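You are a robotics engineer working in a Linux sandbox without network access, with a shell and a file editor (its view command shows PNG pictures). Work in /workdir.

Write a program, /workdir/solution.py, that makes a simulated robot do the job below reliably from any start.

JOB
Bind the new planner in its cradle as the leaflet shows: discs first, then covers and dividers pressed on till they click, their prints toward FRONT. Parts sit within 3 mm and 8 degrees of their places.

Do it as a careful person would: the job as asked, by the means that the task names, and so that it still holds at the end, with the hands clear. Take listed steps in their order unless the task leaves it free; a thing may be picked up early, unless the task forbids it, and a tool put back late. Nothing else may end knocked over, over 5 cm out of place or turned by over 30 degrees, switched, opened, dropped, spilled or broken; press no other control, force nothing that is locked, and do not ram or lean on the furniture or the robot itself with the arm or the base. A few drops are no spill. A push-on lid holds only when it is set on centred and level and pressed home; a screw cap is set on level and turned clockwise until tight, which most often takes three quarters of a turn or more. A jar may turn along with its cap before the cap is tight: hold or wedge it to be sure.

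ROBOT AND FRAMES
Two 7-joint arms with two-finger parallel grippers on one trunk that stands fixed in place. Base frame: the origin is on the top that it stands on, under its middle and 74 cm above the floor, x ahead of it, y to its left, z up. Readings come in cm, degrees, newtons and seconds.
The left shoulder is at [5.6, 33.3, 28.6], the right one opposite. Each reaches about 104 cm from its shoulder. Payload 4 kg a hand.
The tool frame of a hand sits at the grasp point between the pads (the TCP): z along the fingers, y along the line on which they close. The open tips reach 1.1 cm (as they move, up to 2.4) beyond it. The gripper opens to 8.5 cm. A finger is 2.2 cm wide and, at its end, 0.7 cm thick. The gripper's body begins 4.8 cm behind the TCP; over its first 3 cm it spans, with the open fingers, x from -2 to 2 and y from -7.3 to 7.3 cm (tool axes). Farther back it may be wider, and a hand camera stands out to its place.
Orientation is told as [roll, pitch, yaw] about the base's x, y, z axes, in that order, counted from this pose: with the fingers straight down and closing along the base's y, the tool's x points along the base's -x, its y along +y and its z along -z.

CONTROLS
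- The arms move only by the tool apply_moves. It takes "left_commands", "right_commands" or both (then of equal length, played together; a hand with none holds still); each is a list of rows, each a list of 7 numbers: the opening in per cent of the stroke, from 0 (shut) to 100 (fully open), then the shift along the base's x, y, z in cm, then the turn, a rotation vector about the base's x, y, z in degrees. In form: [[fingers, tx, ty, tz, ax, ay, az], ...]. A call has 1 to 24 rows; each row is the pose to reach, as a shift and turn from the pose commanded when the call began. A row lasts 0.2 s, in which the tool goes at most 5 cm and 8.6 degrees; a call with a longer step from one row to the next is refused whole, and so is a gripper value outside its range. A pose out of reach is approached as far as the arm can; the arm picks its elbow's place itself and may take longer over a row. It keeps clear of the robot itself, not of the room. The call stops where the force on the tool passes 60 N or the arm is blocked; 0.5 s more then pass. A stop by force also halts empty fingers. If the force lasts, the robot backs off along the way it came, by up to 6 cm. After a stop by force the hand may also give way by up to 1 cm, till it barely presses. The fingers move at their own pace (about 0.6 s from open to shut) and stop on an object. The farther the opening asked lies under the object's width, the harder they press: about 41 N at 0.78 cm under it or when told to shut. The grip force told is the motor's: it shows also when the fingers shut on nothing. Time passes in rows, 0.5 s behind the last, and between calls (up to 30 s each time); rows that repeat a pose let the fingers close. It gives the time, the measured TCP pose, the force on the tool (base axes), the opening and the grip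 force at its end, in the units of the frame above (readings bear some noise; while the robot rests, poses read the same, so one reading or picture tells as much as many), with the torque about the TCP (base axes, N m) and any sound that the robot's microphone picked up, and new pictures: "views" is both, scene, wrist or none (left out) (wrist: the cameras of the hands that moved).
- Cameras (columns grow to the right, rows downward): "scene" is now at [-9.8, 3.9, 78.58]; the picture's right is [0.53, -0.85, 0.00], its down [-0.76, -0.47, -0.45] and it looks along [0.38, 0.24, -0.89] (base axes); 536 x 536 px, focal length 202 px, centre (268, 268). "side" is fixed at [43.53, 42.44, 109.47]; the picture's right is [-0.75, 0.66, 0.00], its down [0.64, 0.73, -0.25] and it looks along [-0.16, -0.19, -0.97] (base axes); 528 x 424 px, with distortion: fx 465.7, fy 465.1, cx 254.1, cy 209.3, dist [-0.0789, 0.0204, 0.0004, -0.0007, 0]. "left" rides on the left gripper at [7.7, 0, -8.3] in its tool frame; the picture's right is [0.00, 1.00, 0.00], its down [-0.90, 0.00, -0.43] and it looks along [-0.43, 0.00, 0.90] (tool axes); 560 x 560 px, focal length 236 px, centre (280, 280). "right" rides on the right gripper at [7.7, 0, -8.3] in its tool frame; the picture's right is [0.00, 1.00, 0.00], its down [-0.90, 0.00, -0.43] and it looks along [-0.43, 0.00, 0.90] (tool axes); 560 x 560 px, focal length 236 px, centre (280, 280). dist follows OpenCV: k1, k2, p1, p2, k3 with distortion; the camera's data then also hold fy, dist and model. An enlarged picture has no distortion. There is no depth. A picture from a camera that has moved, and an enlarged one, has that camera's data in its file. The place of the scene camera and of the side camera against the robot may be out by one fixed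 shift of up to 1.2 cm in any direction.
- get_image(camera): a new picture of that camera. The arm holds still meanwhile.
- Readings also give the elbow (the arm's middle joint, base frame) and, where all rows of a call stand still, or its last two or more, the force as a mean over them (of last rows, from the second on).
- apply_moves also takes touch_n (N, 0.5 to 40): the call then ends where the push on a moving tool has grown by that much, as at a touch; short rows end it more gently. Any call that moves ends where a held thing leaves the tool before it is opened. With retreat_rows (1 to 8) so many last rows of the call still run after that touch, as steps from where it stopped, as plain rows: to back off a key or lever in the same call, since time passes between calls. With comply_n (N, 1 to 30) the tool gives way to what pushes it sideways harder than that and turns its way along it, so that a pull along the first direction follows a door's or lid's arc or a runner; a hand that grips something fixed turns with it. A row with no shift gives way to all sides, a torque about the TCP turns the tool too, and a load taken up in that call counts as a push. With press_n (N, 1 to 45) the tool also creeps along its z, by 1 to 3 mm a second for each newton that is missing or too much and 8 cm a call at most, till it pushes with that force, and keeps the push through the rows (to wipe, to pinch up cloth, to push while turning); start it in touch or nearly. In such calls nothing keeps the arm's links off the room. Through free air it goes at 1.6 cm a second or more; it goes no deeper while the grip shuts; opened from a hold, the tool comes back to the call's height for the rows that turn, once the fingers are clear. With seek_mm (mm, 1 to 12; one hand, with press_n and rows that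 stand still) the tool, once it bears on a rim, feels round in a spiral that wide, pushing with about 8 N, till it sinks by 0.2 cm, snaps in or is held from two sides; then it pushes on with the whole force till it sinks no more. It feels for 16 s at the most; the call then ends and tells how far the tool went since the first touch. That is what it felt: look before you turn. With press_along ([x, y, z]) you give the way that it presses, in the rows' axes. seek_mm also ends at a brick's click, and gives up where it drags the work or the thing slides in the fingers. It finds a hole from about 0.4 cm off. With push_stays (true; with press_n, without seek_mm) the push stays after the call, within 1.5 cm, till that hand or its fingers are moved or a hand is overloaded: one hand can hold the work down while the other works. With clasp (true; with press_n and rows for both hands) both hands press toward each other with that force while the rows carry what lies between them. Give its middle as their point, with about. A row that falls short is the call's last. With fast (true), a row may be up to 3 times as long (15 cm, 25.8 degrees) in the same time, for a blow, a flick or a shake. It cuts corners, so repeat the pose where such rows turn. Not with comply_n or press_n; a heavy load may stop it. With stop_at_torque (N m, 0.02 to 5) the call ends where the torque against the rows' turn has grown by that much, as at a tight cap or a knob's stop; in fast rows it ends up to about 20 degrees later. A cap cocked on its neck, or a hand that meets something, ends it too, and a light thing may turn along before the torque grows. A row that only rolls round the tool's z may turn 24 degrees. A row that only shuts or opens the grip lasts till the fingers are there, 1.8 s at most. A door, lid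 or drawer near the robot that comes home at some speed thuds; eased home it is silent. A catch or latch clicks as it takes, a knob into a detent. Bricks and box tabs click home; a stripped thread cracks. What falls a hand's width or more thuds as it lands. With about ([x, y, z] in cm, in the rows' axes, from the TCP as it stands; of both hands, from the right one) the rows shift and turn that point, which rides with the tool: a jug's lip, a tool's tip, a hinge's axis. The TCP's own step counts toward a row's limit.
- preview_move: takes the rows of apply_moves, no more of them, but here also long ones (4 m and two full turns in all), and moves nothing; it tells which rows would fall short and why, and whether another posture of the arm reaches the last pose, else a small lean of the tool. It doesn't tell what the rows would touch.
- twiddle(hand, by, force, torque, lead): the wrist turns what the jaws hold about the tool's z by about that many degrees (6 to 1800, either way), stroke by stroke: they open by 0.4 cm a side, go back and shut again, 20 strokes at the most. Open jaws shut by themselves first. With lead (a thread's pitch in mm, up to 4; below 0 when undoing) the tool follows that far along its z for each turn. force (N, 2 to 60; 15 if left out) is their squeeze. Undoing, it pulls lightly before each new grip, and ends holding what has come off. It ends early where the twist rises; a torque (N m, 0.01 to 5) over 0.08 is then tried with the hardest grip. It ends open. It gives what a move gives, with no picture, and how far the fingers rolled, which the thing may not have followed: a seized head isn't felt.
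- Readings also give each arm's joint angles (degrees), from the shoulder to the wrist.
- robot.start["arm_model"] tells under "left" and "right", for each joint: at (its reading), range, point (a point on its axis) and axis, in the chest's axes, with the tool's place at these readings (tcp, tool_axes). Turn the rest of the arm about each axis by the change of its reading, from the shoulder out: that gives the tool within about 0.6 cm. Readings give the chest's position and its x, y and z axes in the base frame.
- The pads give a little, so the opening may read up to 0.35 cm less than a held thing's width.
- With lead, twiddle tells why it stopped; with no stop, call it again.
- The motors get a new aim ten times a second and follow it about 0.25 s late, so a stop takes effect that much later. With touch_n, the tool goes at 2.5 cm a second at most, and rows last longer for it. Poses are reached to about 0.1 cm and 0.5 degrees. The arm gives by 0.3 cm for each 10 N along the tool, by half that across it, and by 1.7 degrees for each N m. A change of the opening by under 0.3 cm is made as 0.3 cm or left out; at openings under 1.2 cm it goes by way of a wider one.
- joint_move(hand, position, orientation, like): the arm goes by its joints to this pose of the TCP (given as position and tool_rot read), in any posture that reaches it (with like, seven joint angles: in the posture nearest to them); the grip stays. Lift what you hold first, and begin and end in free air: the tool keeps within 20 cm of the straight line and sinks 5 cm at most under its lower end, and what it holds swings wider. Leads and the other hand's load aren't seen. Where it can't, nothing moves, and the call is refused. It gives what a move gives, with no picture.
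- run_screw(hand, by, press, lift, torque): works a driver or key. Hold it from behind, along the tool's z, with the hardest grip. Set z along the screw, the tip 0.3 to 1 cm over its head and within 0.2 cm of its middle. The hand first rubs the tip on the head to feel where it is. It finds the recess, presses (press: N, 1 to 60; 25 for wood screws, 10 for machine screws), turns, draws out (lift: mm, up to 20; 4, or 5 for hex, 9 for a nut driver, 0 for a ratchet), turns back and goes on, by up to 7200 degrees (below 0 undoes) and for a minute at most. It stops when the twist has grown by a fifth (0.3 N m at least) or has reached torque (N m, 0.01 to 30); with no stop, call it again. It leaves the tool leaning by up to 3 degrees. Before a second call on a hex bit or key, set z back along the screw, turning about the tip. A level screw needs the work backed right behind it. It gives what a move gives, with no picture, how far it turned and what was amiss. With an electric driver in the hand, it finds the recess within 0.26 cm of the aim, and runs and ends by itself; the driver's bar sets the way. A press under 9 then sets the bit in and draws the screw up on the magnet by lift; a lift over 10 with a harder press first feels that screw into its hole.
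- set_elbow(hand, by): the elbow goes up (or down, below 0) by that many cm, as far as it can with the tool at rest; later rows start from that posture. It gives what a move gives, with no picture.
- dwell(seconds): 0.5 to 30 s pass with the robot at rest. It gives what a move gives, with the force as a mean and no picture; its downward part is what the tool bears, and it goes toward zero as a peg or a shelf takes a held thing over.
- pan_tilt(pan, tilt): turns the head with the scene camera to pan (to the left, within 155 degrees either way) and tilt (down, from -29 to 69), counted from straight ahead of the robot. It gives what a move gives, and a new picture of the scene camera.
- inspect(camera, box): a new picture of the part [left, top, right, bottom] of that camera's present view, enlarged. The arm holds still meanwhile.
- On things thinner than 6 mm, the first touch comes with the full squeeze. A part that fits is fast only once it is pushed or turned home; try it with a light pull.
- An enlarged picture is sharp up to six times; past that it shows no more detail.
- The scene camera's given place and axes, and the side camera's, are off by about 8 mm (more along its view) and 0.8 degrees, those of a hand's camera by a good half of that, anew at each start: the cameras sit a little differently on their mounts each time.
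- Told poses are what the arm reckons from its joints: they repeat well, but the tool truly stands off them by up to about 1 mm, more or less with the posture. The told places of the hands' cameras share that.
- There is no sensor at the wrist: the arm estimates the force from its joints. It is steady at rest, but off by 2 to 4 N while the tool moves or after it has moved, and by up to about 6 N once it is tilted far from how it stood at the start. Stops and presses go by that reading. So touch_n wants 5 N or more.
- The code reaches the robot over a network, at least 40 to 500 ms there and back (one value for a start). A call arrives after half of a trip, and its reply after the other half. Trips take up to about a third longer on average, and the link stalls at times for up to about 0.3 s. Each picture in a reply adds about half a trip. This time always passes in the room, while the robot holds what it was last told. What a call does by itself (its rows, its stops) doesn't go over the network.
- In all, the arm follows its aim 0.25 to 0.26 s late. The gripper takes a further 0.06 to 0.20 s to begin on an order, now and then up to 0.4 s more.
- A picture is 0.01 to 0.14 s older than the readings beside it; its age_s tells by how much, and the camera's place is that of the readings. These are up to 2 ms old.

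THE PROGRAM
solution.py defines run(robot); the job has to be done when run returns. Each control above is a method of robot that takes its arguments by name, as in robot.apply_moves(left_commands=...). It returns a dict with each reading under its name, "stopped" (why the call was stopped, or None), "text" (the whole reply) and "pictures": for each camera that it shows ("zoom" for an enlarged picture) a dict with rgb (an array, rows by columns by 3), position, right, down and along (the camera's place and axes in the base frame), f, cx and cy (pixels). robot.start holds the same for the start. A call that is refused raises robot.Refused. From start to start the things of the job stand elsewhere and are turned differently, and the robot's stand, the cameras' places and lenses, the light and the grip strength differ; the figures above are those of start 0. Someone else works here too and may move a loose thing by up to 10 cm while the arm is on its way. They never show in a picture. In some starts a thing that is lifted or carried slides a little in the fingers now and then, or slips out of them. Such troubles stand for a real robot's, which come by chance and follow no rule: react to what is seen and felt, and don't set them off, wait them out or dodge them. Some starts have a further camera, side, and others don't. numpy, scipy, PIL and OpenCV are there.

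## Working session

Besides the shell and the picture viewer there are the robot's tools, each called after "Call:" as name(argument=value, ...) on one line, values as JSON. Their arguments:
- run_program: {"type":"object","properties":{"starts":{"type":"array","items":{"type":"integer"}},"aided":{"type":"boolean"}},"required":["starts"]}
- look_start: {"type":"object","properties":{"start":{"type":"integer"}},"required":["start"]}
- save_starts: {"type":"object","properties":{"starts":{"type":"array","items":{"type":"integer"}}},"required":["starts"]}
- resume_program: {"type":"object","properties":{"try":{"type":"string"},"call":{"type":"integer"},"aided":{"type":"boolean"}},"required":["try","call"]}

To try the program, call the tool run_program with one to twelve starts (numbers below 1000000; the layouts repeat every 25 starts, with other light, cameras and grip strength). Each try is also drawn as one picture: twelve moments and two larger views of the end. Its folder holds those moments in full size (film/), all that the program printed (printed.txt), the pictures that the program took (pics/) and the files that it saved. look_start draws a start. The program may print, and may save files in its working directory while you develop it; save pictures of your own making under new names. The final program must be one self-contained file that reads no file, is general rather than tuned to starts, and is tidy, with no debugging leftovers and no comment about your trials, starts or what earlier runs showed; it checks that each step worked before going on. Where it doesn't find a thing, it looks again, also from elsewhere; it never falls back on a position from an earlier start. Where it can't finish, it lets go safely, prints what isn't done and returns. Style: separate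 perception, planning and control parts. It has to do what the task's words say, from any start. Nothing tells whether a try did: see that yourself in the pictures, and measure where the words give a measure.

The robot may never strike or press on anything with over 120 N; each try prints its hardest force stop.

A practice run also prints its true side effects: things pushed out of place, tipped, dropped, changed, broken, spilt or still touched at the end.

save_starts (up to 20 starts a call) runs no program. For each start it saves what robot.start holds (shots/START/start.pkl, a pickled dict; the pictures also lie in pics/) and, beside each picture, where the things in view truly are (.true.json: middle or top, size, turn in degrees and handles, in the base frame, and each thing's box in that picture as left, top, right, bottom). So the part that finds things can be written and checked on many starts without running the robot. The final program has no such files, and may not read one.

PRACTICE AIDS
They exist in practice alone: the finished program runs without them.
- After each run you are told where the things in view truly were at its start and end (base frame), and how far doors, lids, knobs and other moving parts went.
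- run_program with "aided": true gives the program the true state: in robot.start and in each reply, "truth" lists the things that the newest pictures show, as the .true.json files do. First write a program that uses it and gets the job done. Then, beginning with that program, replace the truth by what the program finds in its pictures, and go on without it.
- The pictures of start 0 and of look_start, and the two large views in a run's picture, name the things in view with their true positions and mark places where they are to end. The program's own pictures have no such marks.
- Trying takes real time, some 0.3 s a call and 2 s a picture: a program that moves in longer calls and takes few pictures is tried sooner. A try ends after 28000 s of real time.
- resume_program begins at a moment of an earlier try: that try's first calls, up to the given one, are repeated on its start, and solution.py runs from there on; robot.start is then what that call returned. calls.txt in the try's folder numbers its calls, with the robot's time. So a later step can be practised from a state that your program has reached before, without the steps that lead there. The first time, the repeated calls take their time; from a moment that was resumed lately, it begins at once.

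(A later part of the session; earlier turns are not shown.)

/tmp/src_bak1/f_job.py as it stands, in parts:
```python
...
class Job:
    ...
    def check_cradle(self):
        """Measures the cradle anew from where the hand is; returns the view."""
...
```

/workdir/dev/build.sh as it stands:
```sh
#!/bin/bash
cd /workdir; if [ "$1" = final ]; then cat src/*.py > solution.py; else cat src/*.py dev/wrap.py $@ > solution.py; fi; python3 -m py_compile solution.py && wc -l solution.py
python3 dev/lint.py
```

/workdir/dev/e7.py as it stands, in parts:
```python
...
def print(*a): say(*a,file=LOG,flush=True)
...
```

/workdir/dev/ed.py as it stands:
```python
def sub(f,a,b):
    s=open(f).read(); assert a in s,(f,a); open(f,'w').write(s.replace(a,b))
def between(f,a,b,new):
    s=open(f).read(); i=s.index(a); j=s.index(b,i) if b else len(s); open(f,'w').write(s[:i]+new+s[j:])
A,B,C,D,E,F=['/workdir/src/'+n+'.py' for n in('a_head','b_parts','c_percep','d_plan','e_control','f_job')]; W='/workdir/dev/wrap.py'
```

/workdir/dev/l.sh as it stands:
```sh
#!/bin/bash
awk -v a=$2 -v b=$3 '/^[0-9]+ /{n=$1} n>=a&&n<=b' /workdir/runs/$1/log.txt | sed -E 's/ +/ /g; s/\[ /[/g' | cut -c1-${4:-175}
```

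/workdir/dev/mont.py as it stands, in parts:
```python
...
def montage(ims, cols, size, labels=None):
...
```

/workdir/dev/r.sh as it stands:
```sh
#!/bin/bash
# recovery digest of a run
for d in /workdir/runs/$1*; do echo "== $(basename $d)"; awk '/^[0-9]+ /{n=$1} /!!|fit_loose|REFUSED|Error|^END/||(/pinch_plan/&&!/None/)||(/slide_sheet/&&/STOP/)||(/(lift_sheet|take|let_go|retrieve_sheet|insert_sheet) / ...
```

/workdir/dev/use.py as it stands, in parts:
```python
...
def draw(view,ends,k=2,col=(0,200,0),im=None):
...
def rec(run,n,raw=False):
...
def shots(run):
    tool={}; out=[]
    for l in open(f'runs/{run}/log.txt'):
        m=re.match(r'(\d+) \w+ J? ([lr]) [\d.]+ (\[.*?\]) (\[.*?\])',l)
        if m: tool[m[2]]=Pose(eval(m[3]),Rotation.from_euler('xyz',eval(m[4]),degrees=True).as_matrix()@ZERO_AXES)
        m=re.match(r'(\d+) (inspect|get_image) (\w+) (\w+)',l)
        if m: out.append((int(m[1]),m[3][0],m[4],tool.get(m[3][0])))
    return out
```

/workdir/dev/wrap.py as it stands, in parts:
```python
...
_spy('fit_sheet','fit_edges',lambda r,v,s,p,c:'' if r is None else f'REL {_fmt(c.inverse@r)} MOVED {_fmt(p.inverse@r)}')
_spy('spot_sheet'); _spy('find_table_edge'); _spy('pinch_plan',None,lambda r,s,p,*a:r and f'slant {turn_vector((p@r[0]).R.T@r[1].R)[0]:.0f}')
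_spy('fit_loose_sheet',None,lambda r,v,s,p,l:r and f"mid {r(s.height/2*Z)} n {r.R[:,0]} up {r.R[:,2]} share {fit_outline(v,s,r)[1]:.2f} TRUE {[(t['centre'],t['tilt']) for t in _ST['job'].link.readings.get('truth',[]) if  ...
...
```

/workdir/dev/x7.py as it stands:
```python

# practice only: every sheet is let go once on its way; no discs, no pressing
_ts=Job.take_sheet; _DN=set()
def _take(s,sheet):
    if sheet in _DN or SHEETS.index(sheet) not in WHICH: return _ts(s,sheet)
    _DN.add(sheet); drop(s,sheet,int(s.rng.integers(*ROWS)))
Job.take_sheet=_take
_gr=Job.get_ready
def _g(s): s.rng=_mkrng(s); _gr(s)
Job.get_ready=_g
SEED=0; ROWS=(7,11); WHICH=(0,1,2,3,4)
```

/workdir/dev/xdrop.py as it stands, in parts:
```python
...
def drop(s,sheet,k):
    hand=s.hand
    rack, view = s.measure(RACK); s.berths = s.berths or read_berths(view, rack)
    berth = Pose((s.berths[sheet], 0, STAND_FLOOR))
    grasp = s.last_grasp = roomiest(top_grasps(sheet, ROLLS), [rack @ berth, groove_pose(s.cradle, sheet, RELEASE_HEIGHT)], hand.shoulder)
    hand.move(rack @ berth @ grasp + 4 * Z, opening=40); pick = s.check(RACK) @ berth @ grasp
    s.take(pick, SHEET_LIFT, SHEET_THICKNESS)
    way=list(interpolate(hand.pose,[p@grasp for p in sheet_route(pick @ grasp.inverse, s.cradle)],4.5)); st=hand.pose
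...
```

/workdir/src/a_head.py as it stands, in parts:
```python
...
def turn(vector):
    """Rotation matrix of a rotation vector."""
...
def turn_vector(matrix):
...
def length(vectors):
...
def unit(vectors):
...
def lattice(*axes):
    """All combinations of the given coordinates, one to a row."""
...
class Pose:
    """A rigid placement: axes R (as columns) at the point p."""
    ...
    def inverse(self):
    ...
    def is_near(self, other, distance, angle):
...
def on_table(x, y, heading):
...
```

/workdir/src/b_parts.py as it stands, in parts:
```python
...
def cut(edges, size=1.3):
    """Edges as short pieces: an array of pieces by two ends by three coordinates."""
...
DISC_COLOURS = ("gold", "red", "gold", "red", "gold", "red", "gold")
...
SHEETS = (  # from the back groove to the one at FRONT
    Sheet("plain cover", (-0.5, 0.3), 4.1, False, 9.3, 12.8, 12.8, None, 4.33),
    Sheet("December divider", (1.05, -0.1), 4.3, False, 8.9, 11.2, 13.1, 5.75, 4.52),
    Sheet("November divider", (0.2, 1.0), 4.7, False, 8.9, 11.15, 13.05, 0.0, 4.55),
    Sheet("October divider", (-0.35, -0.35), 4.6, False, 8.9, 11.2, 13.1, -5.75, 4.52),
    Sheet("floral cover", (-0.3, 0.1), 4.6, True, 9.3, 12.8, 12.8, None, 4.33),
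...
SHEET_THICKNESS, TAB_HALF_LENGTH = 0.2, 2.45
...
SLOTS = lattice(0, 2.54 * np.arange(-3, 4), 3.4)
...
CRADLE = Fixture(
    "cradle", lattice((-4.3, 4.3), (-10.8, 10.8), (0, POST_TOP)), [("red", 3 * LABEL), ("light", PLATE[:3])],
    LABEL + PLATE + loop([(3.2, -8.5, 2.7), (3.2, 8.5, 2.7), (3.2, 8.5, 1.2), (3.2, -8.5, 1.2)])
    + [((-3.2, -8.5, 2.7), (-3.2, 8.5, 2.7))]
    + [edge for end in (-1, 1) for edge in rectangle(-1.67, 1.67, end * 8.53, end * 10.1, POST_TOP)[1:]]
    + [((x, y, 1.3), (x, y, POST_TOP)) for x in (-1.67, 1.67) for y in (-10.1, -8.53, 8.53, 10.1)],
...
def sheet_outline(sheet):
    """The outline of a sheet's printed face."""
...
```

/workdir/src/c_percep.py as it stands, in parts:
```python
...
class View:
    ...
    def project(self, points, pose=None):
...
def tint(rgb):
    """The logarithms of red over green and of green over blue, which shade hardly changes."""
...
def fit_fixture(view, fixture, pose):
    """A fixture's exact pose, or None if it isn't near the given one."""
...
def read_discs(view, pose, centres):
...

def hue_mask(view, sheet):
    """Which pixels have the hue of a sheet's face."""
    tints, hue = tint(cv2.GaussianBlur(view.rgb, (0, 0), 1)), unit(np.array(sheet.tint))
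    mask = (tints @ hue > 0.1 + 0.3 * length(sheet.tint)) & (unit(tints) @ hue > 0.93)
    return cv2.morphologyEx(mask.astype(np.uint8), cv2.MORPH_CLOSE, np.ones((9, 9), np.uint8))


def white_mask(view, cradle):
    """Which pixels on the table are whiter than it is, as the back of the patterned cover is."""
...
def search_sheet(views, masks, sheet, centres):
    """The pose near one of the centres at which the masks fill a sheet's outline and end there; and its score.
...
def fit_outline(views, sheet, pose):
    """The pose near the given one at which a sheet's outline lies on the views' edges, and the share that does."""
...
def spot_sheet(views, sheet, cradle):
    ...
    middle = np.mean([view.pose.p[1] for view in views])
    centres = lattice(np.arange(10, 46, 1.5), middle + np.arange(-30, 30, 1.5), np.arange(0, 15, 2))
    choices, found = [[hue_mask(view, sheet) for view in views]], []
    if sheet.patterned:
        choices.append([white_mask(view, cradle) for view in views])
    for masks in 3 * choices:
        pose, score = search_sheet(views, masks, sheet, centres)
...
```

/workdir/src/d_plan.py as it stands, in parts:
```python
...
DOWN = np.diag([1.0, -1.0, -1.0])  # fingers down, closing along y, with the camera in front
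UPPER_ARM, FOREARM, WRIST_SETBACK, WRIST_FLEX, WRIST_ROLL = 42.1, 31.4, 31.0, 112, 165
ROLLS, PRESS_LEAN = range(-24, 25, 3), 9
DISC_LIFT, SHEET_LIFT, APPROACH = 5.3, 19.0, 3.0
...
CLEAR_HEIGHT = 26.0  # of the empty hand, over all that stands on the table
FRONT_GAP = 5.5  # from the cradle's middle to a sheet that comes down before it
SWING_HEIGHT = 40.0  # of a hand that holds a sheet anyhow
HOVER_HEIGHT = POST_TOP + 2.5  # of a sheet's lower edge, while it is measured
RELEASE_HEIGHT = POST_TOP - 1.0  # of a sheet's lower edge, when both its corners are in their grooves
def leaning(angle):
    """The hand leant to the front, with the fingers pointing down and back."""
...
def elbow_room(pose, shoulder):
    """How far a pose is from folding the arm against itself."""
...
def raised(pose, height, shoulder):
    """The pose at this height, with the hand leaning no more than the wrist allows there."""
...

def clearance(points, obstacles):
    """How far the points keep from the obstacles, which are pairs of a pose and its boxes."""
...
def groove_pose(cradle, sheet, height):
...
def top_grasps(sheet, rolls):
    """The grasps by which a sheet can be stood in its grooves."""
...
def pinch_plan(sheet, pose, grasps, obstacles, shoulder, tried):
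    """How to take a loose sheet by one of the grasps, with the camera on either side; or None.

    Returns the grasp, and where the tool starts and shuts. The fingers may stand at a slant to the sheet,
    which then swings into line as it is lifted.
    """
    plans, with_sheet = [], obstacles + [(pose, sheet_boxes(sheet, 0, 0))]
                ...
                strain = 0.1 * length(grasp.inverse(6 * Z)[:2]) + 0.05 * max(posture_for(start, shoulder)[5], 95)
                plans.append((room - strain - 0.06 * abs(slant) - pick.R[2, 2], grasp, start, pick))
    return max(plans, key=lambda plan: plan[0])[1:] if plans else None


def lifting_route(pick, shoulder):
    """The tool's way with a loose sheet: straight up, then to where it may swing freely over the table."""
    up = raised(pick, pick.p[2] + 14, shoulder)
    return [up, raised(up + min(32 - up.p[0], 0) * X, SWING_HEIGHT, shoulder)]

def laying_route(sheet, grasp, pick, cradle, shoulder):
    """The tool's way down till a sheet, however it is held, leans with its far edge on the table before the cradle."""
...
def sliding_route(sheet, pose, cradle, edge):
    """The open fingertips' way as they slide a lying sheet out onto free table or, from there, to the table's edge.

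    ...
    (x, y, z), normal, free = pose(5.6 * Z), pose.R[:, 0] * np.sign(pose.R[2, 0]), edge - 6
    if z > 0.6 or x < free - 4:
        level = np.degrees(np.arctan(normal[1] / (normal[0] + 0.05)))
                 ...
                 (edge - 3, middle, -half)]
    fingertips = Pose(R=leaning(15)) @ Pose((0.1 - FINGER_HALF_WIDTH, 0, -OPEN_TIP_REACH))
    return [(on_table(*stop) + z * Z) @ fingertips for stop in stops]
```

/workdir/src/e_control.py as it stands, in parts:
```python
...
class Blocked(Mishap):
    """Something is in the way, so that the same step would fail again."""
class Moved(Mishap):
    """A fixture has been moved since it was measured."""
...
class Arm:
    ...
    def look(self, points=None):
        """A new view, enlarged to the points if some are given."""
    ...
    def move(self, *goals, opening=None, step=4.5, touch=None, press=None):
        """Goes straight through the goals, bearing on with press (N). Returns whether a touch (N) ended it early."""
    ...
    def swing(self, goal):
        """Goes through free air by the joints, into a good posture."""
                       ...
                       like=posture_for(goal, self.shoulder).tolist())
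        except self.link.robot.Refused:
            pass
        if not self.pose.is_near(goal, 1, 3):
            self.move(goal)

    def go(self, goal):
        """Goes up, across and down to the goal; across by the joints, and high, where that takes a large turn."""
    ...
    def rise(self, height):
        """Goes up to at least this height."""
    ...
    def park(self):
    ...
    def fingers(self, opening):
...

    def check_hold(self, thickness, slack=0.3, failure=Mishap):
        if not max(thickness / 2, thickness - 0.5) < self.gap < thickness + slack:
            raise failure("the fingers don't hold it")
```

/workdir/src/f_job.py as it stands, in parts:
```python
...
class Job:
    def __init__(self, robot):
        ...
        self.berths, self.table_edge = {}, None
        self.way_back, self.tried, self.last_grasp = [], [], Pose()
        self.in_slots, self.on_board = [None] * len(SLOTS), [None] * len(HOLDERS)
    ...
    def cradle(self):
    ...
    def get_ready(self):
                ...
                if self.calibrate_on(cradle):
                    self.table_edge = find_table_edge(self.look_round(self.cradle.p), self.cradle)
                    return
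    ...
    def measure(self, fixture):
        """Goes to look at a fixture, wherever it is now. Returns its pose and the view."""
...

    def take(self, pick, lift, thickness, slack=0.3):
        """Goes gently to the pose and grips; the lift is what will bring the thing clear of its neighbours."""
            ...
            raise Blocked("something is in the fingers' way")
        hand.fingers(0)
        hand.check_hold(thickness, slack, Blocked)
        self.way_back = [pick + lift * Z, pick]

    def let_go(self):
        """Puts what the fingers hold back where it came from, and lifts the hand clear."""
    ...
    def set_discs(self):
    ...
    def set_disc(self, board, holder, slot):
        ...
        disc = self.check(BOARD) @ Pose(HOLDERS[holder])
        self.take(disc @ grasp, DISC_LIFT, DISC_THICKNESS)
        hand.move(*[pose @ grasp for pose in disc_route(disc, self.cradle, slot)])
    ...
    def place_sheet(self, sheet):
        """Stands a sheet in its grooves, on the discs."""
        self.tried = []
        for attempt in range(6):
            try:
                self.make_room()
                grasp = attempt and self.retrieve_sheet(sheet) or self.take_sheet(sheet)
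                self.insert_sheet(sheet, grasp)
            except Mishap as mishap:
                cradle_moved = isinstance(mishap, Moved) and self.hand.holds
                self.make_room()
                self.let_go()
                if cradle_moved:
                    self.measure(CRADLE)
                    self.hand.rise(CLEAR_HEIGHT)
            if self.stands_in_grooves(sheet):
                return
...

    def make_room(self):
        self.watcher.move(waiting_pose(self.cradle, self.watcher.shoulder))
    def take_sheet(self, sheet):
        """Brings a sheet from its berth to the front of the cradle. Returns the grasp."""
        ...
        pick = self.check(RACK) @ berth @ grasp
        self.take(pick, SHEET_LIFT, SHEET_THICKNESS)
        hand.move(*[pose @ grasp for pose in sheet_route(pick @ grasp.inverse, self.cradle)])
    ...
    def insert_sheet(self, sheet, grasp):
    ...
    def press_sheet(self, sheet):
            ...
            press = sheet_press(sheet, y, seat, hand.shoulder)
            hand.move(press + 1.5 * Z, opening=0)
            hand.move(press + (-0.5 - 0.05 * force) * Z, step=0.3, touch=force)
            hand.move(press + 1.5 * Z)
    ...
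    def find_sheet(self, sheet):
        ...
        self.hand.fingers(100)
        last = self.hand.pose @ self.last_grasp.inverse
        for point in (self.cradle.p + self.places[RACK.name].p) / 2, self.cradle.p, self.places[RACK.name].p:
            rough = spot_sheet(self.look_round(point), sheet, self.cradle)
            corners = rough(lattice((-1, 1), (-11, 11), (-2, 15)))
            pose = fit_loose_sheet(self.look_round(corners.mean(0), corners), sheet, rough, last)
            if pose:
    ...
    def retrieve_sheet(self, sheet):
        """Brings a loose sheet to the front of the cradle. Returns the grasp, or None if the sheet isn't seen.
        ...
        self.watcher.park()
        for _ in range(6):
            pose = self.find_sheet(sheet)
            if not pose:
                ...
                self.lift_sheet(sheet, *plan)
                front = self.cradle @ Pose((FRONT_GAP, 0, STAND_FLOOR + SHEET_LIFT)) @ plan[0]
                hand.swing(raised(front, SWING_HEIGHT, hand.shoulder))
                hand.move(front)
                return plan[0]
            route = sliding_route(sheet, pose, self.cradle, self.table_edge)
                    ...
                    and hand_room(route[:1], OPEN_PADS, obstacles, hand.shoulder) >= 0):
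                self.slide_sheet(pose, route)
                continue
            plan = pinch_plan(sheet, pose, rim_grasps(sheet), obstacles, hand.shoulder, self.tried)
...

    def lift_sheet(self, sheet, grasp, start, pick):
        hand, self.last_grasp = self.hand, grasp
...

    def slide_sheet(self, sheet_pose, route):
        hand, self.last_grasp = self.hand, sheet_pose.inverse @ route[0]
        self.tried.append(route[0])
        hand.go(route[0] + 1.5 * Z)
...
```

View /tmp/a.png

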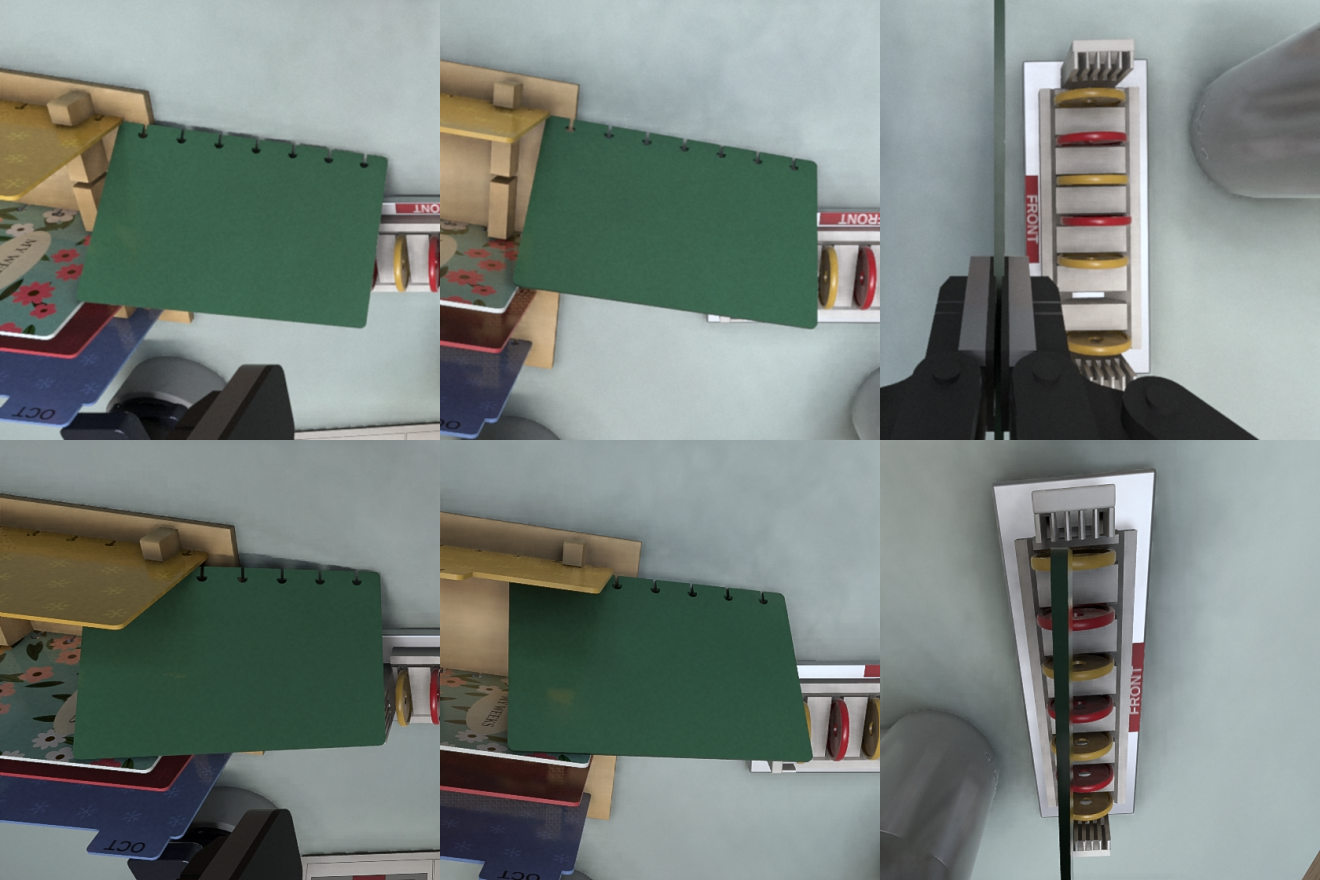

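```bash
cd /workdir
cat > dev/sweep.py <<'E'
exec(open('dev/use.py').read())
edge=42.1
def feas(sheet,up,head,x,cy,y=None):
    sh=np.array([5.6,33.3*np.sign(cy),28.6]); cradle=on_table(18,cy,0)
    groove=groove_pose(cradle,sheet,RELEASE_HEIGHT)
    fitting=[g for g in top_grasps(sheet,ROLLS[::2]) if elbow_room(groove@g,sh)>1]
    if sheet.tab is None: fitting=fitting[::3]
    u=turn(head*Z)@X; n=up*Z
    pose=Pose((x,cy if y is None else y,0.1),np.transpose([n,np.cross(u,n),u]))@Pose(-5.6*Z)
    obs=[(Pose(),[(-np.inf,edge,-np.inf,np.inf,-np.inf,0)])]
    p=pinch_plan(sheet,pose,fitting,obs,sh,[])
    return '.' if not p else str(int(abs(round(turn_vector((pose@p[0]).R.T@p[2].R)[0]))/15))
if __name__=='__main__':
  heads=range(-75,76,10); print(list(heads))
  for cy in(-27,33):
    for sheet in SHEETS[:4]:
        for up in(1,-1):
            print(cy,sheet.name[:3],f'{up:2d}',*[f'{d}:'+''.join(feas(sheet,up,h,edge-d,cy) for h in heads) for d in(3.5,2.5,1.5)],flush=True)
E
timeout 570 python3 dev/sweep.py
```

```text
[-75, -65, -55, -45, -35, -25, -15, -5, 5, 15, 25, 35, 45, 55, 65, 75]
-27 pla  1 3.5:.211222.......22 2.5:.111222.......22 1.5:211222........22
-27 pla -1 3.5:2122.......2222. 2.5:2222.......2222. 1.5:1222........2222
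-27 Dec  1 3.5:......2......222 2.5:.....2........22 1.5:....22........22
-27 Dec -1 3.5:11222........... 2.5:1122............ 1.5:1122............
-27 Nov  1 3.5:..21222......2.. 2.5:.211222......22. 1.5:221122.......222
-27 Nov -1 3.5:..222......222.. 2.5:.2222.......222. 1.5:12222.......2222
-27 Oct  1 3.5:1111222......... 2.5:1011222......... 1.5:101122..........
-27 Oct -1 3.5:......2....22222 2.5:.....2.....22222 1.5:....22......2222
33 pla  1 3.5:222.......222222 2.5:22...2....222222 1.5:22..2.....222222
33 pla -1 3.5:222222.......222 2.5:222222....2...22 1.5:22222......2..22
33 Dec  1 3.5:.............222 2.5:.............222 1.5:....2........222
33 Dec -1 3.5:222............. 2.5:222............. 1.5:22.........2....
33 Nov  1 3.5:..2222....2222.. 2.5:.22222....22222. 1.5:22222......22222
33 Nov -1 3.5:..2222....2222.. 2.5:.22222....22222. 1.5:22222......22222
33 Oct  1 3.5:2222............ 2.5:2222............ 1.5:122........2....
33 Oct -1 3.5:............2222 2.5:............2221 1.5:....2........221
```

```bash
cd /workdir && python3 - <<'E'
exec(open('dev/ed.py').read())
between(D,'''    if z > 0.6 or x < free - 4:''','''    fingertips = Pose(R=leaning(15))''','''    askew = 62 if (sheet.tab or 0) * pose.R[2, 0] > 0 else -62
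    heading, middle = np.degrees(np.arctan2(pose.R[1, 2], pose.R[0, 2])), cradle.p[1]
    half = ((heading - askew + 180) % 360 - 180) / 2
    if z > 0.6 or x < free - 4:
        level = np.degrees(np.arctan(normal[1] / (normal[0] + 0.05)))
        stops = [(x, y, level), (free, y, level)]
    elif abs(half) > 12 or abs(y - middle) > 4:
        stops = [(x, y, half), (free, y, half), (free, middle, half), (free, middle, 0), (free, middle, -half)]
    else:
        stops = [(x, y, half), (edge - 2.8, y, -half)]
''')
sub(D,'''"""The open fingertips' way as they slide a lying sheet out onto free table or, from there, to the table's edge.''',
 '''"""The open fingertips' way as they slide a lying sheet: out onto free table, else round, else to the table's edge.''')
sub(D,"42.1, 31.4, 31.0, 112, 165","42.1, 31.4, 31.0, 112, 155")
sub(D,'''def clearance(''','''def unwound(pose, shoulder):
    """The pose with the wrist in the middle of its roll."""
    x, y, _ = pose.p - shoulder
    return Pose(pose.p, turn(np.degrees(np.arctan2(y, x)) * Z) @ DOWN)


def clearance(''')
sub(E,'''        except self.link.robot.Refused:
            pass
''','''        except self.link.robot.Refused:
            if not self.pose.is_near(goal, np.inf, 10):
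                self.move(unwound(self.pose, self.shoulder), unwound(goal, self.shoulder))
''')
sub(D,'''    Returns the grasp, and where the tool starts and shuts. The fingers may stand at a slant to the sheet,
    which then swings into line as it is lifted.
''','''    Returns the grasp and the tool's way. The fingers may come at a slant to the sheet: the lower one then
    tips it up about its far edge, into line with them, before they shut.
''')
sub(D,'''                plans.append((room - strain - 0.06 * abs(slant) - pick.R[2, 2], grasp, start, pick))
    return max(plans, key=lambda plan: plan[0])[1:] if plans else None
''','''                plans.append((room - strain - 0.06 * abs(slant) - pick.R[2, 2], grasp, start, pick))
    if not plans:
        return None
    _, grasp, start, pick = max(plans, key=lambda plan: plan[0])
    far = grasp.inverse(sheet_outline(sheet))[..., 2].max() * Z
    scoop = (pose @ grasp)(far) - pick(far)
    return grasp, [start, pick, pick + scoop * (scoop[2] > 0.5)]
''')
between(F,'    def lift_sheet(','    def slide_sheet(','''    def lift_sheet(self, sheet, grasp, way):
        hand, self.last_grasp = self.hand, grasp
        self.tried.append(way[1])
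        hand.fingers(28)
        hand.go(way[0])
        self.take(way[1:], SHEET_LIFT, SHEET_THICKNESS)
        self.way_back = laying_route(sheet, grasp, hand.pose, self.cradle, hand.shoulder)
        hand.move(*lifting_route(hand.pose, hand.shoulder), step=2)

''')
between(F,'    def take(','    def let_go(','''    def take(self, way, lift, thickness):
        """Goes gently along the way and grips; the lift is what will bring the thing clear of its neighbours."""
        hand, pick, self.way_back = self.hand, way[-1], []
        if hand.move(*way, step=0.5, touch=10) and not hand.pose.is_near(pick, 0.3, 3):
            raise Blocked("something is in the fingers' way")
        hand.fingers(0)
        hand.check_hold(thickness, Blocked)
        self.way_back = [pick + lift * Z, pick]

''')
sub(F,"self.take(disc @ grasp,","self.take([disc @ grasp],")
sub(F,"self.take(pick,","self.take([pick],")
sub('dev/xdrop.py',"s.take(pick,","s.take([pick],")
sub(E,"def check_hold(self, thickness, slack=0.3, failure=Mishap):","def check_hold(self, thickness, failure=Mishap):")
sub(E,"thickness + slack","thickness + 0.3")
sub(F,'''            hand.move(press + 1.5 * Z, opening=0)
''','''            hand.fingers(0)
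            hand.go(press + 1.5 * Z)
''')
sub(W,"@r[1].R)","@r[1][1].R)")
sub('dev/sweep.py',"p[2].R","p[1][1].R")
E
grep -n "take(" dev/x*.py; dev/build.sh dev/xdrop.py dev/x7.py
python3 - <<'E'
exec(open('/workdir/dev/use.py').read())
os.chdir('/workdir')
for d in sorted(glob.glob('runs/02[25]*')+glob.glob('runs/03[456]*')):
    run=os.path.basename(d); L=open(d+'/log.txt').read().split('\n')
    for i,l in enumerate(L):
        if ' press_sheet' in l: break
        if ' insert_sheet' in l and 'check' in L[i+1] and 'insert_sheet' not in L[i-1] and 'refit' not in L[i-1] and 'name' not in L[i-1]:
            v=rec(run,int(L[i+1].split()[0])); print(run,''.join((c or '-')[0] for c in read_discs(v,v.cradle,SLOTS)),end=' | ')
E
```

```text
dev/x3.py:10:    disc=s.check(BOARD)@Pose(HOLDERS[holder]); s.take(disc@grasp,DISC_LIFT,DISC_THICKNESS)
dev/x4.py:24:    s.take(pick, SHEET_LIFT, SHEET_THICKNESS)
dev/x7.py:4:def _take(s,sheet):
dev/xdrop.py:10:    s.take([pick], SHEET_LIFT, SHEET_THICKNESS)
1643 solution.py
034_start2 grgrgrg | 035_start2 gr-r--- | 036_start1 grgrgrg | 036_start2 grgrg-g | 036_start3 grgrgrg | 036_start3 grgrgrg | 
```

```bash
cd /workdir && python3 - <<'E'
exec(open('dev/ed.py').read())
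sub('dev/x3.py',"s.take(disc@grasp,","s.take([disc@grasp],")
between(F,'''                front = self.cradle @ Pose((FRONT_GAP''','''                return plan[0]''','''                self.check_cradle(plan[0])
''')
sub(F,'''    def lift_sheet(''','''    def check_cradle(self, grasp):
        """Brings the held sheet before the cradle, and looks whether its fall has shifted that or the discs."""
        hand, front = self.hand, self.cradle @ Pose((9, 0, HOVER_HEIGHT + 2)) @ grasp
        hand.swing(raised(front, SWING_HEIGHT, hand.shoulder))
        hand.move(front)
        view = hand.look(self.cradle(CRADLE.corners))
        cradle = fit_fixture(view, CRADLE, self.cradle)
        if not cradle or not self.bound and tuple(read_discs(view, cradle, SLOTS)) != DISC_COLOURS:
            raise Moved("the cradle or its discs have been knocked")
        self.places[CRADLE.name] = cradle

    def lift_sheet(''')
sub(F,'''                cradle_moved = isinstance(mishap, Moved) and self.hand.holds
                self.make_room()
                self.let_go()
                if cradle_moved:
                    self.measure(CRADLE)
                    self.hand.rise(CLEAR_HEIGHT)
''','''                self.start_over(isinstance(mishap, Moved) and self.hand.holds)
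''')
sub(F,'''    def make_room(self):''','''    def start_over(self, cradle_moved):
        self.make_room()
        self.let_go()
        self.last_pose = self.hand.pose @ self.last_grasp.inverse
        if cradle_moved and self.bound:
            self.measure(CRADLE)
        elif cradle_moved:
            self.watcher.park()
            self.set_discs()
        self.hand.rise(CLEAR_HEIGHT)

    def make_room(self):''')
sub(F,'''        last = self.hand.pose @ self.last_grasp.inverse
''','')
sub(F,"sheet, rough, last)","sheet, rough, self.last_pose)")
sub(F,'''    def slide_sheet(self, sheet_pose, route):
        hand, self.last_grasp = self.hand, sheet_pose.inverse @ route[0]
''','''    def slide_sheet(self, route):
        hand = self.hand
''')
sub(F,'''self.slide_sheet(pose, route)
''','''self.slide_sheet(route)
                self.last_pose = route[-1] @ route[0].inverse @ pose
''')
sub(F,"self.way_back, self.tried, self.last_grasp = [], [], Pose()","self.way_back, self.tried = [], []\n        self.last_grasp, self.last_pose = Pose(), Pose()  # of the sheet that is being placed")
sub(F,'''        self.tried = []
        for attempt in range(6):
            try:
                self.make_room()
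                grasp = attempt and self.retrieve_sheet(sheet) or self.take_sheet(sheet)
                self.insert_sheet(sheet, grasp)
''','''        self.tried = []
        for attempt in range(6):
            try:
                self.make_room()
                grasp = attempt and self.retrieve_sheet(sheet) or self.take_sheet(sheet)
                self.insert_sheet(sheet, grasp)
                self.last_pose = self.cradle
''')
sub(F,'''        for _ in range(6):
            pose = self.find_sheet''','''        for _ in range(10):
            pose = self.find_sheet''')
E
dev/build.sh dev/xdrop.py dev/x7.py; grep -n "spot_sheet" runs/036_start1/log.txt | head -4
python3 - <<'E'
exec(open('dev/use.py').read())
run='036_start1'; sh=[s[0] for s in shots(run) if s[2]=='look_round' and s[0]>156]
print(sh[:32])
L=[l for l in open(f'runs/{run}/log.txt') if 'spot_sheet' in l][0]
a,b=[np.array(x.split(),float) for x in re.findall(r'\[(.*?)\]',L)]; P=Pose(a,turn(b))
ims=[]
for n in sh[:8]:
    v=rec(run,n); ims.append(draw(v,v.project(P(cut(sheet_outline(SHEETS[0])))),1,(255,0,255)))
print([t for t in v.truth if 'plain' in t['name']])
cv2.imwrite('/tmp/a.png',montage(ims,4,(400,400)))
E
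```

```text
1660 solution.py
247:  * spot_sheet <[20.27 55.36 10.1 ] [ -49.23  -96.54 -108.97]>  
265:  * spot_sheet <[23.41 69.63 14.62] [113.97  25.95 -30.5 ]>  
283:  * spot_sheet <[23.48 62.64 15.94] [  23.17 -164.08    2.68]>  
330:  * spot_sheet <[23.06 63.25 15.98] [-176.16  -25.72  -15.3 ]>  
[170, 172, 174, 176, 178, 180, 182, 184, 186, 188, 190, 192, 194, 196, 198, 200, 202, 204, 206, 208, 210, 212, 214, 216, 238, 240, 242, 244, 246, 248, 250, 252]
[{'name': 'plain cover', 'centre': [24.4, 63.4, 9.8], 'size': [18.6, 0.2, 12.8], 'yaw': 106.0, 'tilt': 8, 'foot_top_z': [3.4, 16.1]}]
```

View /tmp/a.png

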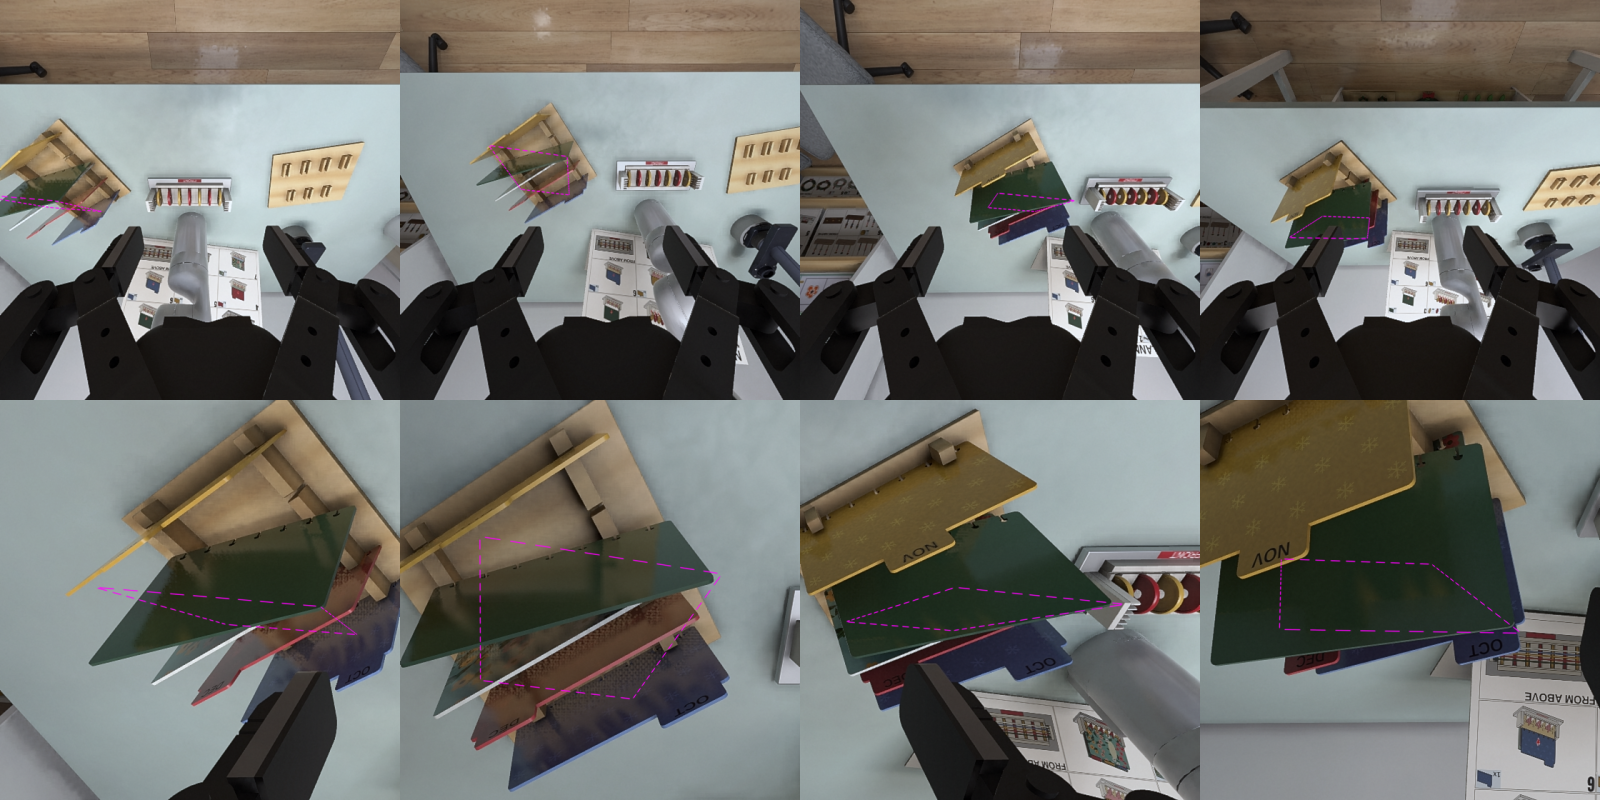

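```bash
cd /workdir && cat > dev/evfind.py <<'E'
exec(open('dev/use.py').read())
def groups(pat):
    for d in sorted(glob.glob('runs/'+pat)):
        run=os.path.basename(d); cur=[]; name=None
        for l in open(d+'/log.txt'):
            m=re.search(r'TEST DROP (\w+ \w+)',l)
            if m: name=m[1]
            m=re.match(r'(\d+) get_image \w+ look_round',l)
            if m: cur.append(int(m[1]))
            if 'find_table_edge' in l: cur=[]
            if '* spot_sheet' in l and cur:
                yield run,cur,[s for s in SHEETS if s.name==name][0]; cur=[]
def truth(vs,sheet):
    return np.array([t['centre'] for v in vs for t in v.truth if sheet.name.lower() in t['name']][0])
E
cat > /tmp/t.py <<'E'
exec(open('dev/evfind.py').read())
def hm(view,sheet,tol):
    tints, hue = tint(cv2.GaussianBlur(view.rgb, (0, 0), 1)), unit(np.array(sheet.tint))
    mask = (length(tints) > 0.1 + 0.3 * length(sheet.tint)) & (unit(tints) @ hue > tol)
    return cv2.morphologyEx(mask.astype(np.uint8), cv2.MORPH_CLOSE, np.ones((9, 9), np.uint8))
for run,ns,sheet in groups('03[56]*'):
    vs=[rec(run,n) for n in ns]; T=truth(vs,sheet)
    if T[2]<2: continue
    middle = np.mean([view.pose.p[1] for view in vs])
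    centres = lattice(np.arange(10, 46, 1.5), middle + np.arange(-30, 30, 1.5), np.arange(0, 15, 2))
    out=[]
    for tol in(.93,.8,.55):
        ms=[hm(v,sheet,tol) for v in vs]
        for k in range(2):
            p,sc=search_sheet(vs,ms,sheet,centres); p,sh=fit_outline(vs,sheet,p)
            out.append(f'{length(p(sheet.height/2*Z)-T):4.1f} {sc:.2f} {sh:.2f}'+(' |' if k else ','))
    print(run[-6:],ns[0],sheet.name[:3],*out,flush=True)
E
timeout 570 python3 /tmp/t.py
```

```text
start1 170 pla  3.4 0.24 0.44,  3.7 0.25 0.49 |  0.2 0.35 0.77,  0.2 0.35 0.77 |  0.2 0.42 0.77,  0.2 0.41 0.77 |
start1 186 pla  3.9 0.19 0.46,  3.7 0.19 0.48 |  3.2 0.26 0.45,  0.7 0.27 0.65 |  0.2 0.35 0.75,  0.2 0.35 0.75 |
start1 202 pla  2.7 0.31 0.59,  2.7 0.31 0.59 |  1.5 0.43 0.57,  1.5 0.44 0.57 |  0.2 0.46 0.81,  0.2 0.46 0.80 |
start1 238 pla  5.9 0.23 0.41,  0.2 0.25 0.78 |  0.2 0.37 0.78,  0.2 0.37 0.78 |  0.2 0.43 0.78,  0.2 0.43 0.78 |
start1 485 Nov  0.2 0.68 0.90,  0.2 0.68 0.90 |  0.2 0.68 0.89,  0.2 0.68 0.89 |  0.2 0.67 0.90,  0.2 0.66 0.90 |
start2 170 pla  0.1 0.83 0.91,  0.1 0.83 0.91 |  0.1 0.85 0.91,  0.1 0.85 0.91 |  0.1 0.85 0.91,  0.1 0.85 0.91 |
start2 232 Dec  0.3 0.44 0.86,  0.3 0.43 0.86 |  0.3 0.43 0.86,  0.3 0.43 0.86 |  0.3 0.44 0.86,  0.3 0.45 0.86 |
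start2 293 Nov  0.2 0.70 0.95,  0.2 0.70 0.95 |  0.2 0.70 0.95,  0.2 0.70 0.95 |  0.2 0.69 0.95,  0.2 0.69 0.95 |
start2 316 Nov  0.1 0.70 0.95,  0.1 0.70 0.95 |  0.1 0.70 0.95,  0.1 0.70 0.95 |  0.1 0.70 0.95,  0.1 0.70 0.95 |
start3 170 pla  0.1 0.75 0.85,  0.1 0.75 0.85 |  0.1 0.76 0.84,  0.1 0.76 0.85 |  0.1 0.76 0.84,  0.1 0.76 0.85 |
start3 529 Nov  0.1 0.68 0.97,  0.1 0.68 0.97 |  0.1 0.68 0.97,  0.1 0.67 0.97 |  0.1 0.66 0.97,  0.1 0.66 0.97 |
start3 552 Nov  0.1 0.74 0.96,  0.1 0.74 0.96 |  0.1 0.74 0.96,  0.1 0.75 0.96 |  0.1 0.74 0.96,  0.1 0.74 0.96 |
```

```bash
cd /workdir && python3 - <<'E'
exec(open('dev/ed.py').read())
sub(C,'''def hue_mask(view, sheet):
    """Which pixels have the hue of a sheet's face."""''','''def hue_mask(view, sheet, likeness):
    """Which pixels have about the hue of a sheet's face."""''')
sub(C,"(tints @ hue > 0.1 + 0.3 * length(sheet.tint)) & (unit(tints) @ hue > 0.93)","(length(tints) > 0.1 + 0.3 * length(sheet.tint)) & (unit(tints) @ hue > likeness)")
sub(C,'''    choices, found = [[hue_mask(view, sheet) for view in views]], []
    if sheet.patterned:
        choices.append([white_mask(view, cradle) for view in views])
    for masks in 3 * choices:''','''    choices, found = [[hue_mask(view, sheet, likeness) for view in views] for likeness in (0.93, 0.8, 0.55)], []
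    if sheet.patterned:
        choices += 2 * [[white_mask(view, cradle) for view in views]]
    for masks in choices:''')
E
dev/build.sh dev/xdrop.py dev/x7.py
```

```text
1660 solution.py
```

Call:
run_program(starts=[2], aided=true)

```text
start 2: the program ran to its end; ended at 1149 s after 591 calls; force stops 0; side effects: none; picture: runs/037_start2/film.png
truly, at the start (base frame, cm): binding cradle middle [18.0, -27.0, 3.6], turned 90.0 degrees; gold binding disc middle [26.1, -51.3, 3.0], turned 180.0 degrees; red binding disc middle [26.1, -64.8, 3.0], turned 180.0 degrees; gold binding disc middle [18.1, -53.5, 3.0], turned 180.0 degrees; red binding disc middle [18.1, -58.0, 3.0], turned 180.0 degrees; gold binding disc middle [26.1, -60.3, 3.0], turned 180.0 degrees; red binding disc middle [26.1, -55.8, 3.0], turned 180.0 degrees; gold binding disc middle [18.1, -62.5, 3.0], turned 180.0 degrees; plain cover middle [26.0, 3.8, 7.2], turned 81.0 degrees; december divider middle [17.7, 5.1, 7.4], turned 81.0 degrees; november divider middle [29.8, 3.1, 7.3], turned 81.0 degrees; october divider middle [13.2, 5.9, 7.4], turned 81.0 degrees; floral cover middle [21.9, 4.4, 7.2], turned 81.0 degrees; disc board middle [22.0, -58.0, 1.0], turned 90.0 degrees
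truly, at the end (base frame, cm): binding cradle middle [18.0, -27.0, 3.6], turned 90.0 degrees; gold binding disc middle [18.1, -34.6, 3.4], turned 0.0 degrees; red binding disc middle [18.1, -27.0, 3.4], turned -180.0 degrees; gold binding disc middle [18.0, -29.6, 3.4], turned -180.0 degrees; red binding disc middle [18.0, -21.9, 3.4], turned 180.0 degrees; gold binding disc middle [17.9, -19.4, 3.4], turned 0.0 degrees; red binding disc middle [18.0, -32.1, 3.4], turned 180.0 degrees; gold binding disc middle [18.0, -24.5, 3.4], turned 180.0 degrees; plain cover middle [16.8, -27.0, 10.7], turned 90.0 degrees; december divider middle [17.4, -27.0, 11.1], turned 90.0 degrees; november divider middle [18.0, -27.0, 11.1], turned 90.0 degrees; october divider middle [18.6, -27.0, 11.1], turned 90.0 degrees; floral cover middle [36.4, -16.1, 0.5], turned 96.0 degrees
Stopped, since the floral cover lies where the fingers can't take it. Not done: floral cover.
```

```bash
cd /workdir && dev/r.sh 037 | sed 's/ TRUE.*//'
```

```text
== 037_start2
156: !! Mishap TEST DROP plain cover row 10 at [24.33 -18.23 19.8 ]
184:  mid [24.73 -15.56 4.01] n [0.54 0.01 0.84] up [-0.83 -0.1 0.54] share 0.84
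184: * pinch_plan (()) slant 30
217:  mid [32.27 -26.62 0.07] n [0.01 0.01 1. ] up [-0.09 -1. 0.01] share 0.84
220 slide_sheet
240:  mid [36.4 -27.79 0.15] n [-0. 0. 1.] up [0.44 -0.9 0. ] share 0.89
243 slide_sheet
263:  mid [39.47 -27.69 0.13] n [-0. 0. 1.] up [0.48 -0.88 0. ] share 0.90
263: * pinch_plan (()) slant -15
300: !! Mishap TEST DROP December divider row 9 at [22.75 -11.3 19.8 ]
328:  mid [20.91 -9.62 8.9 ] n [0.98 -0.02 0.19] up [-0.19 -0.14 0.97] share 0.78
328: * pinch_plan (()) slant 0
364: !! Mishap TEST DROP November divider row 8 at [27.86 -9.87 19.8 ]
392:  mid [28.44 -5.02 7.27] n [0.97 -0.25 0.01] up [-0.01 0. 1. ] share 0.90
392: * pinch_plan (()) slant 0
408:408 insert_sheet r 803.2 [18.07, -26.98, 21.11] [-0.1, 0.0, -90.1] F [-0.7, -1.7, -1.8] gap 0.24
433: !! Mishap TEST DROP October divider row 7 at [22.06 0.97 19.8 ]
461:  None None
477:  mid [20.19 -4.47 9.56] n [0.98 -0.16 -0.09] up [0.01 -0.42 0.91] share 0.73
477: * pinch_plan (()) slant 0
513: !! Mishap TEST DROP floral cover row 9 at [22.81 -13.57 19.8 ]
541:  mid [29.58 -15.84 0.61] n [-0. 0.04 -1. ] up [1. 0.09 -0. ] share 0.94
544 slide_sheet
564:  mid [36.26 -16.13 0.59] n [-0.07 -0. -1. ] up [0.99 0.1 -0.07] share 0.92
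567 slide_sheet
587:  mid [36.5 -16.07 0.55] n [-0.07 -0. -1. ] up [0.99 0.1 -0.07] share 0.87
587: !! Trouble the floral cover lies where the fingers can't take it
591:END ['gold', 'red', 'gold', 'red', 'gold', 'red', 'gold'] ['plain cover', 'December divider', 'November divider', 'October divider'] 1148.8
```

```bash
cd /workdir && dev/l.sh 037_start2 565 570 300; python3 - <<'E'
exec(open('dev/use.py').read())
ims=[rec('037_start2',n).rgb[...,::-1].clip(0,255).astype(np.uint8) for n in (537,560,583,587)]
cv2.imwrite('/tmp/a.png',montage(ims,4,(380,380)))
E
```

```text
565 slide_sheet r 1102.3 [34.74, -16.26, 26.03] [-0.1, -15.1, -179.2] F [-0.3, -2.3, -3.3] gap 8.52 q [22 16 -3 98 -6 79 -23]
566 slide_sheet r 1104.5 [34.77, -16.33, 3.39] [-0.4, -15.3, -179.6] F [-1.7, -0.1, -0.1] gap 8.52 q [22 39 -4 114 -7 41 -18]
567 slide_sheet r 1107.3 [34.86, -16.29, 2.01] [0.0, -14.9, -179.7] F [-0.1, -3.0, 0.8] gap 8.52 q [22 41 -3 115 -6 38 -19] STOP row 10 (right hand): the force on the tool change
568 slide_sheet r 1108.6 [35.05, -16.21, 1.94] [-0.2, -14.9, -179.6] F [-4.1, -3.2, 11.9] gap 8.56 q [22 41 -3 114 -6 38 -19]
569 slide_sheet r 1110.4 [35.15, -16.29, 6.49] [0.0, -15.4, -179.7] F [-1.1, -1.5, -3.0] gap 8.52 q [22 35 -3 113 -6 46 -19]
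570 find_sheet r 1111.7 [35.15, -16.29, 6.48] [0.0, -15.5, -179.7] F [-1.0, -1.5, -3.0] gap 8.52 q [22 35 -3 113 -6 46 -19]
```

View /tmp/a.png

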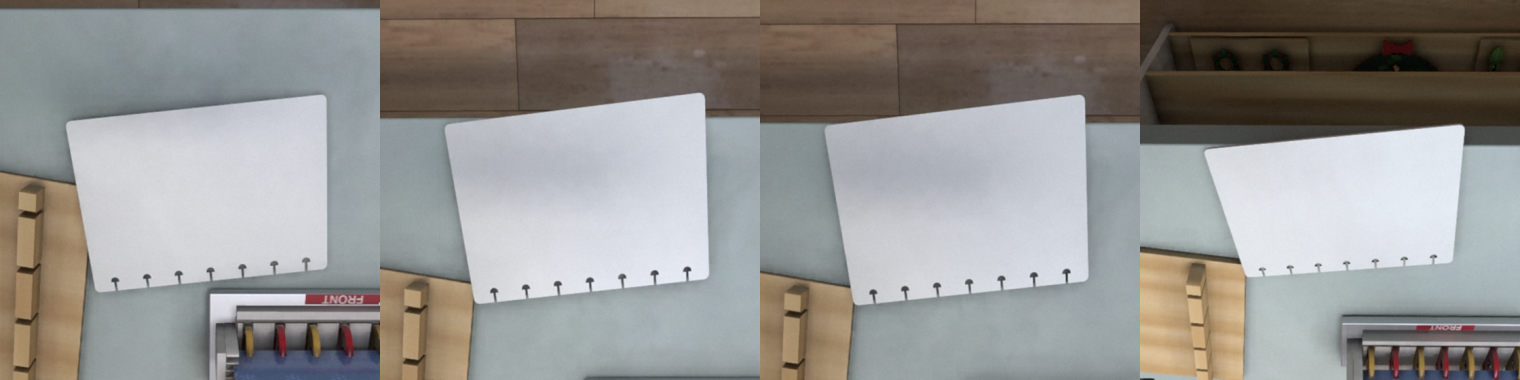

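```bash
cd /workdir && python3 - <<'E'
exec(open('dev/ed.py').read())
sub(D,"stops = [(x, y, level), (free, y, level)]","stops = [(x, y, level), (free, y, level), (free, middle, level)]")
E
cat > dev/r.sh <<'E'
#!/bin/bash
# recovery digest of a run
python3 - "$@" <<'P'
import sys,glob,re
for d in sorted(glob.glob(f'/workdir/runs/{sys.argv[1]}*')):
    out=['\n== '+d.split('/')[-1]]; n=0
    for l in open(d+'/log.txt'):
        m=re.match(r'(\d+) (\w+)',l)
        if m: n=m[1]
        if 'TEST DROP' in l: out.append(f'\n{n} DROP '+l.split('DROP ')[1][:3]+':')
        elif '!!' in l: out.append(f'[{n} !!'+l[5:].split('[')[0].strip()[:70]+']')
        elif 'fit_loose' in l:
            m=re.search(r'mid \[(.*?)\] n \[(.*?)\].*share (\S+) TRUE (.*)',l)
            if not m: out.append(f'{n}:None'); continue
            p=list(map(float,m[1].split())); T=eval(m[4]); e=sum((a-b)**2 for a,b in zip(p,T[0][0]))**.5 if T else 0
            out.append(f'{n}:({p[0]:.0f},{p[1]:.0f},{p[2]:.1f} nz{float(m[2].split()[2]):.1f})'+(f'ERR{e:.1f}/{m[3]}' if e>.5 else ''))
        elif 'pinch_plan' in l and 'slant' in l: out.append('pinch'+l.split('slant ')[1].strip())
        elif 'slide_sheet' in l and 'STOP' in l: out.append('slide')
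        elif 'REFUSED' in l or 'Error' in l: out.append('['+l[:60].strip()+']')
        elif 'out of reach' in l: out.append(f'[{n} short]')
        elif 'snap' in l: out.append('SNAP')
        elif l.startswith('END'): out.append('END '+l.split()[-1])
    print(*out,end='')
print()
P
E
dev/build.sh dev/xdrop.py dev/x7.py
```

```text
1660 solution.py
```

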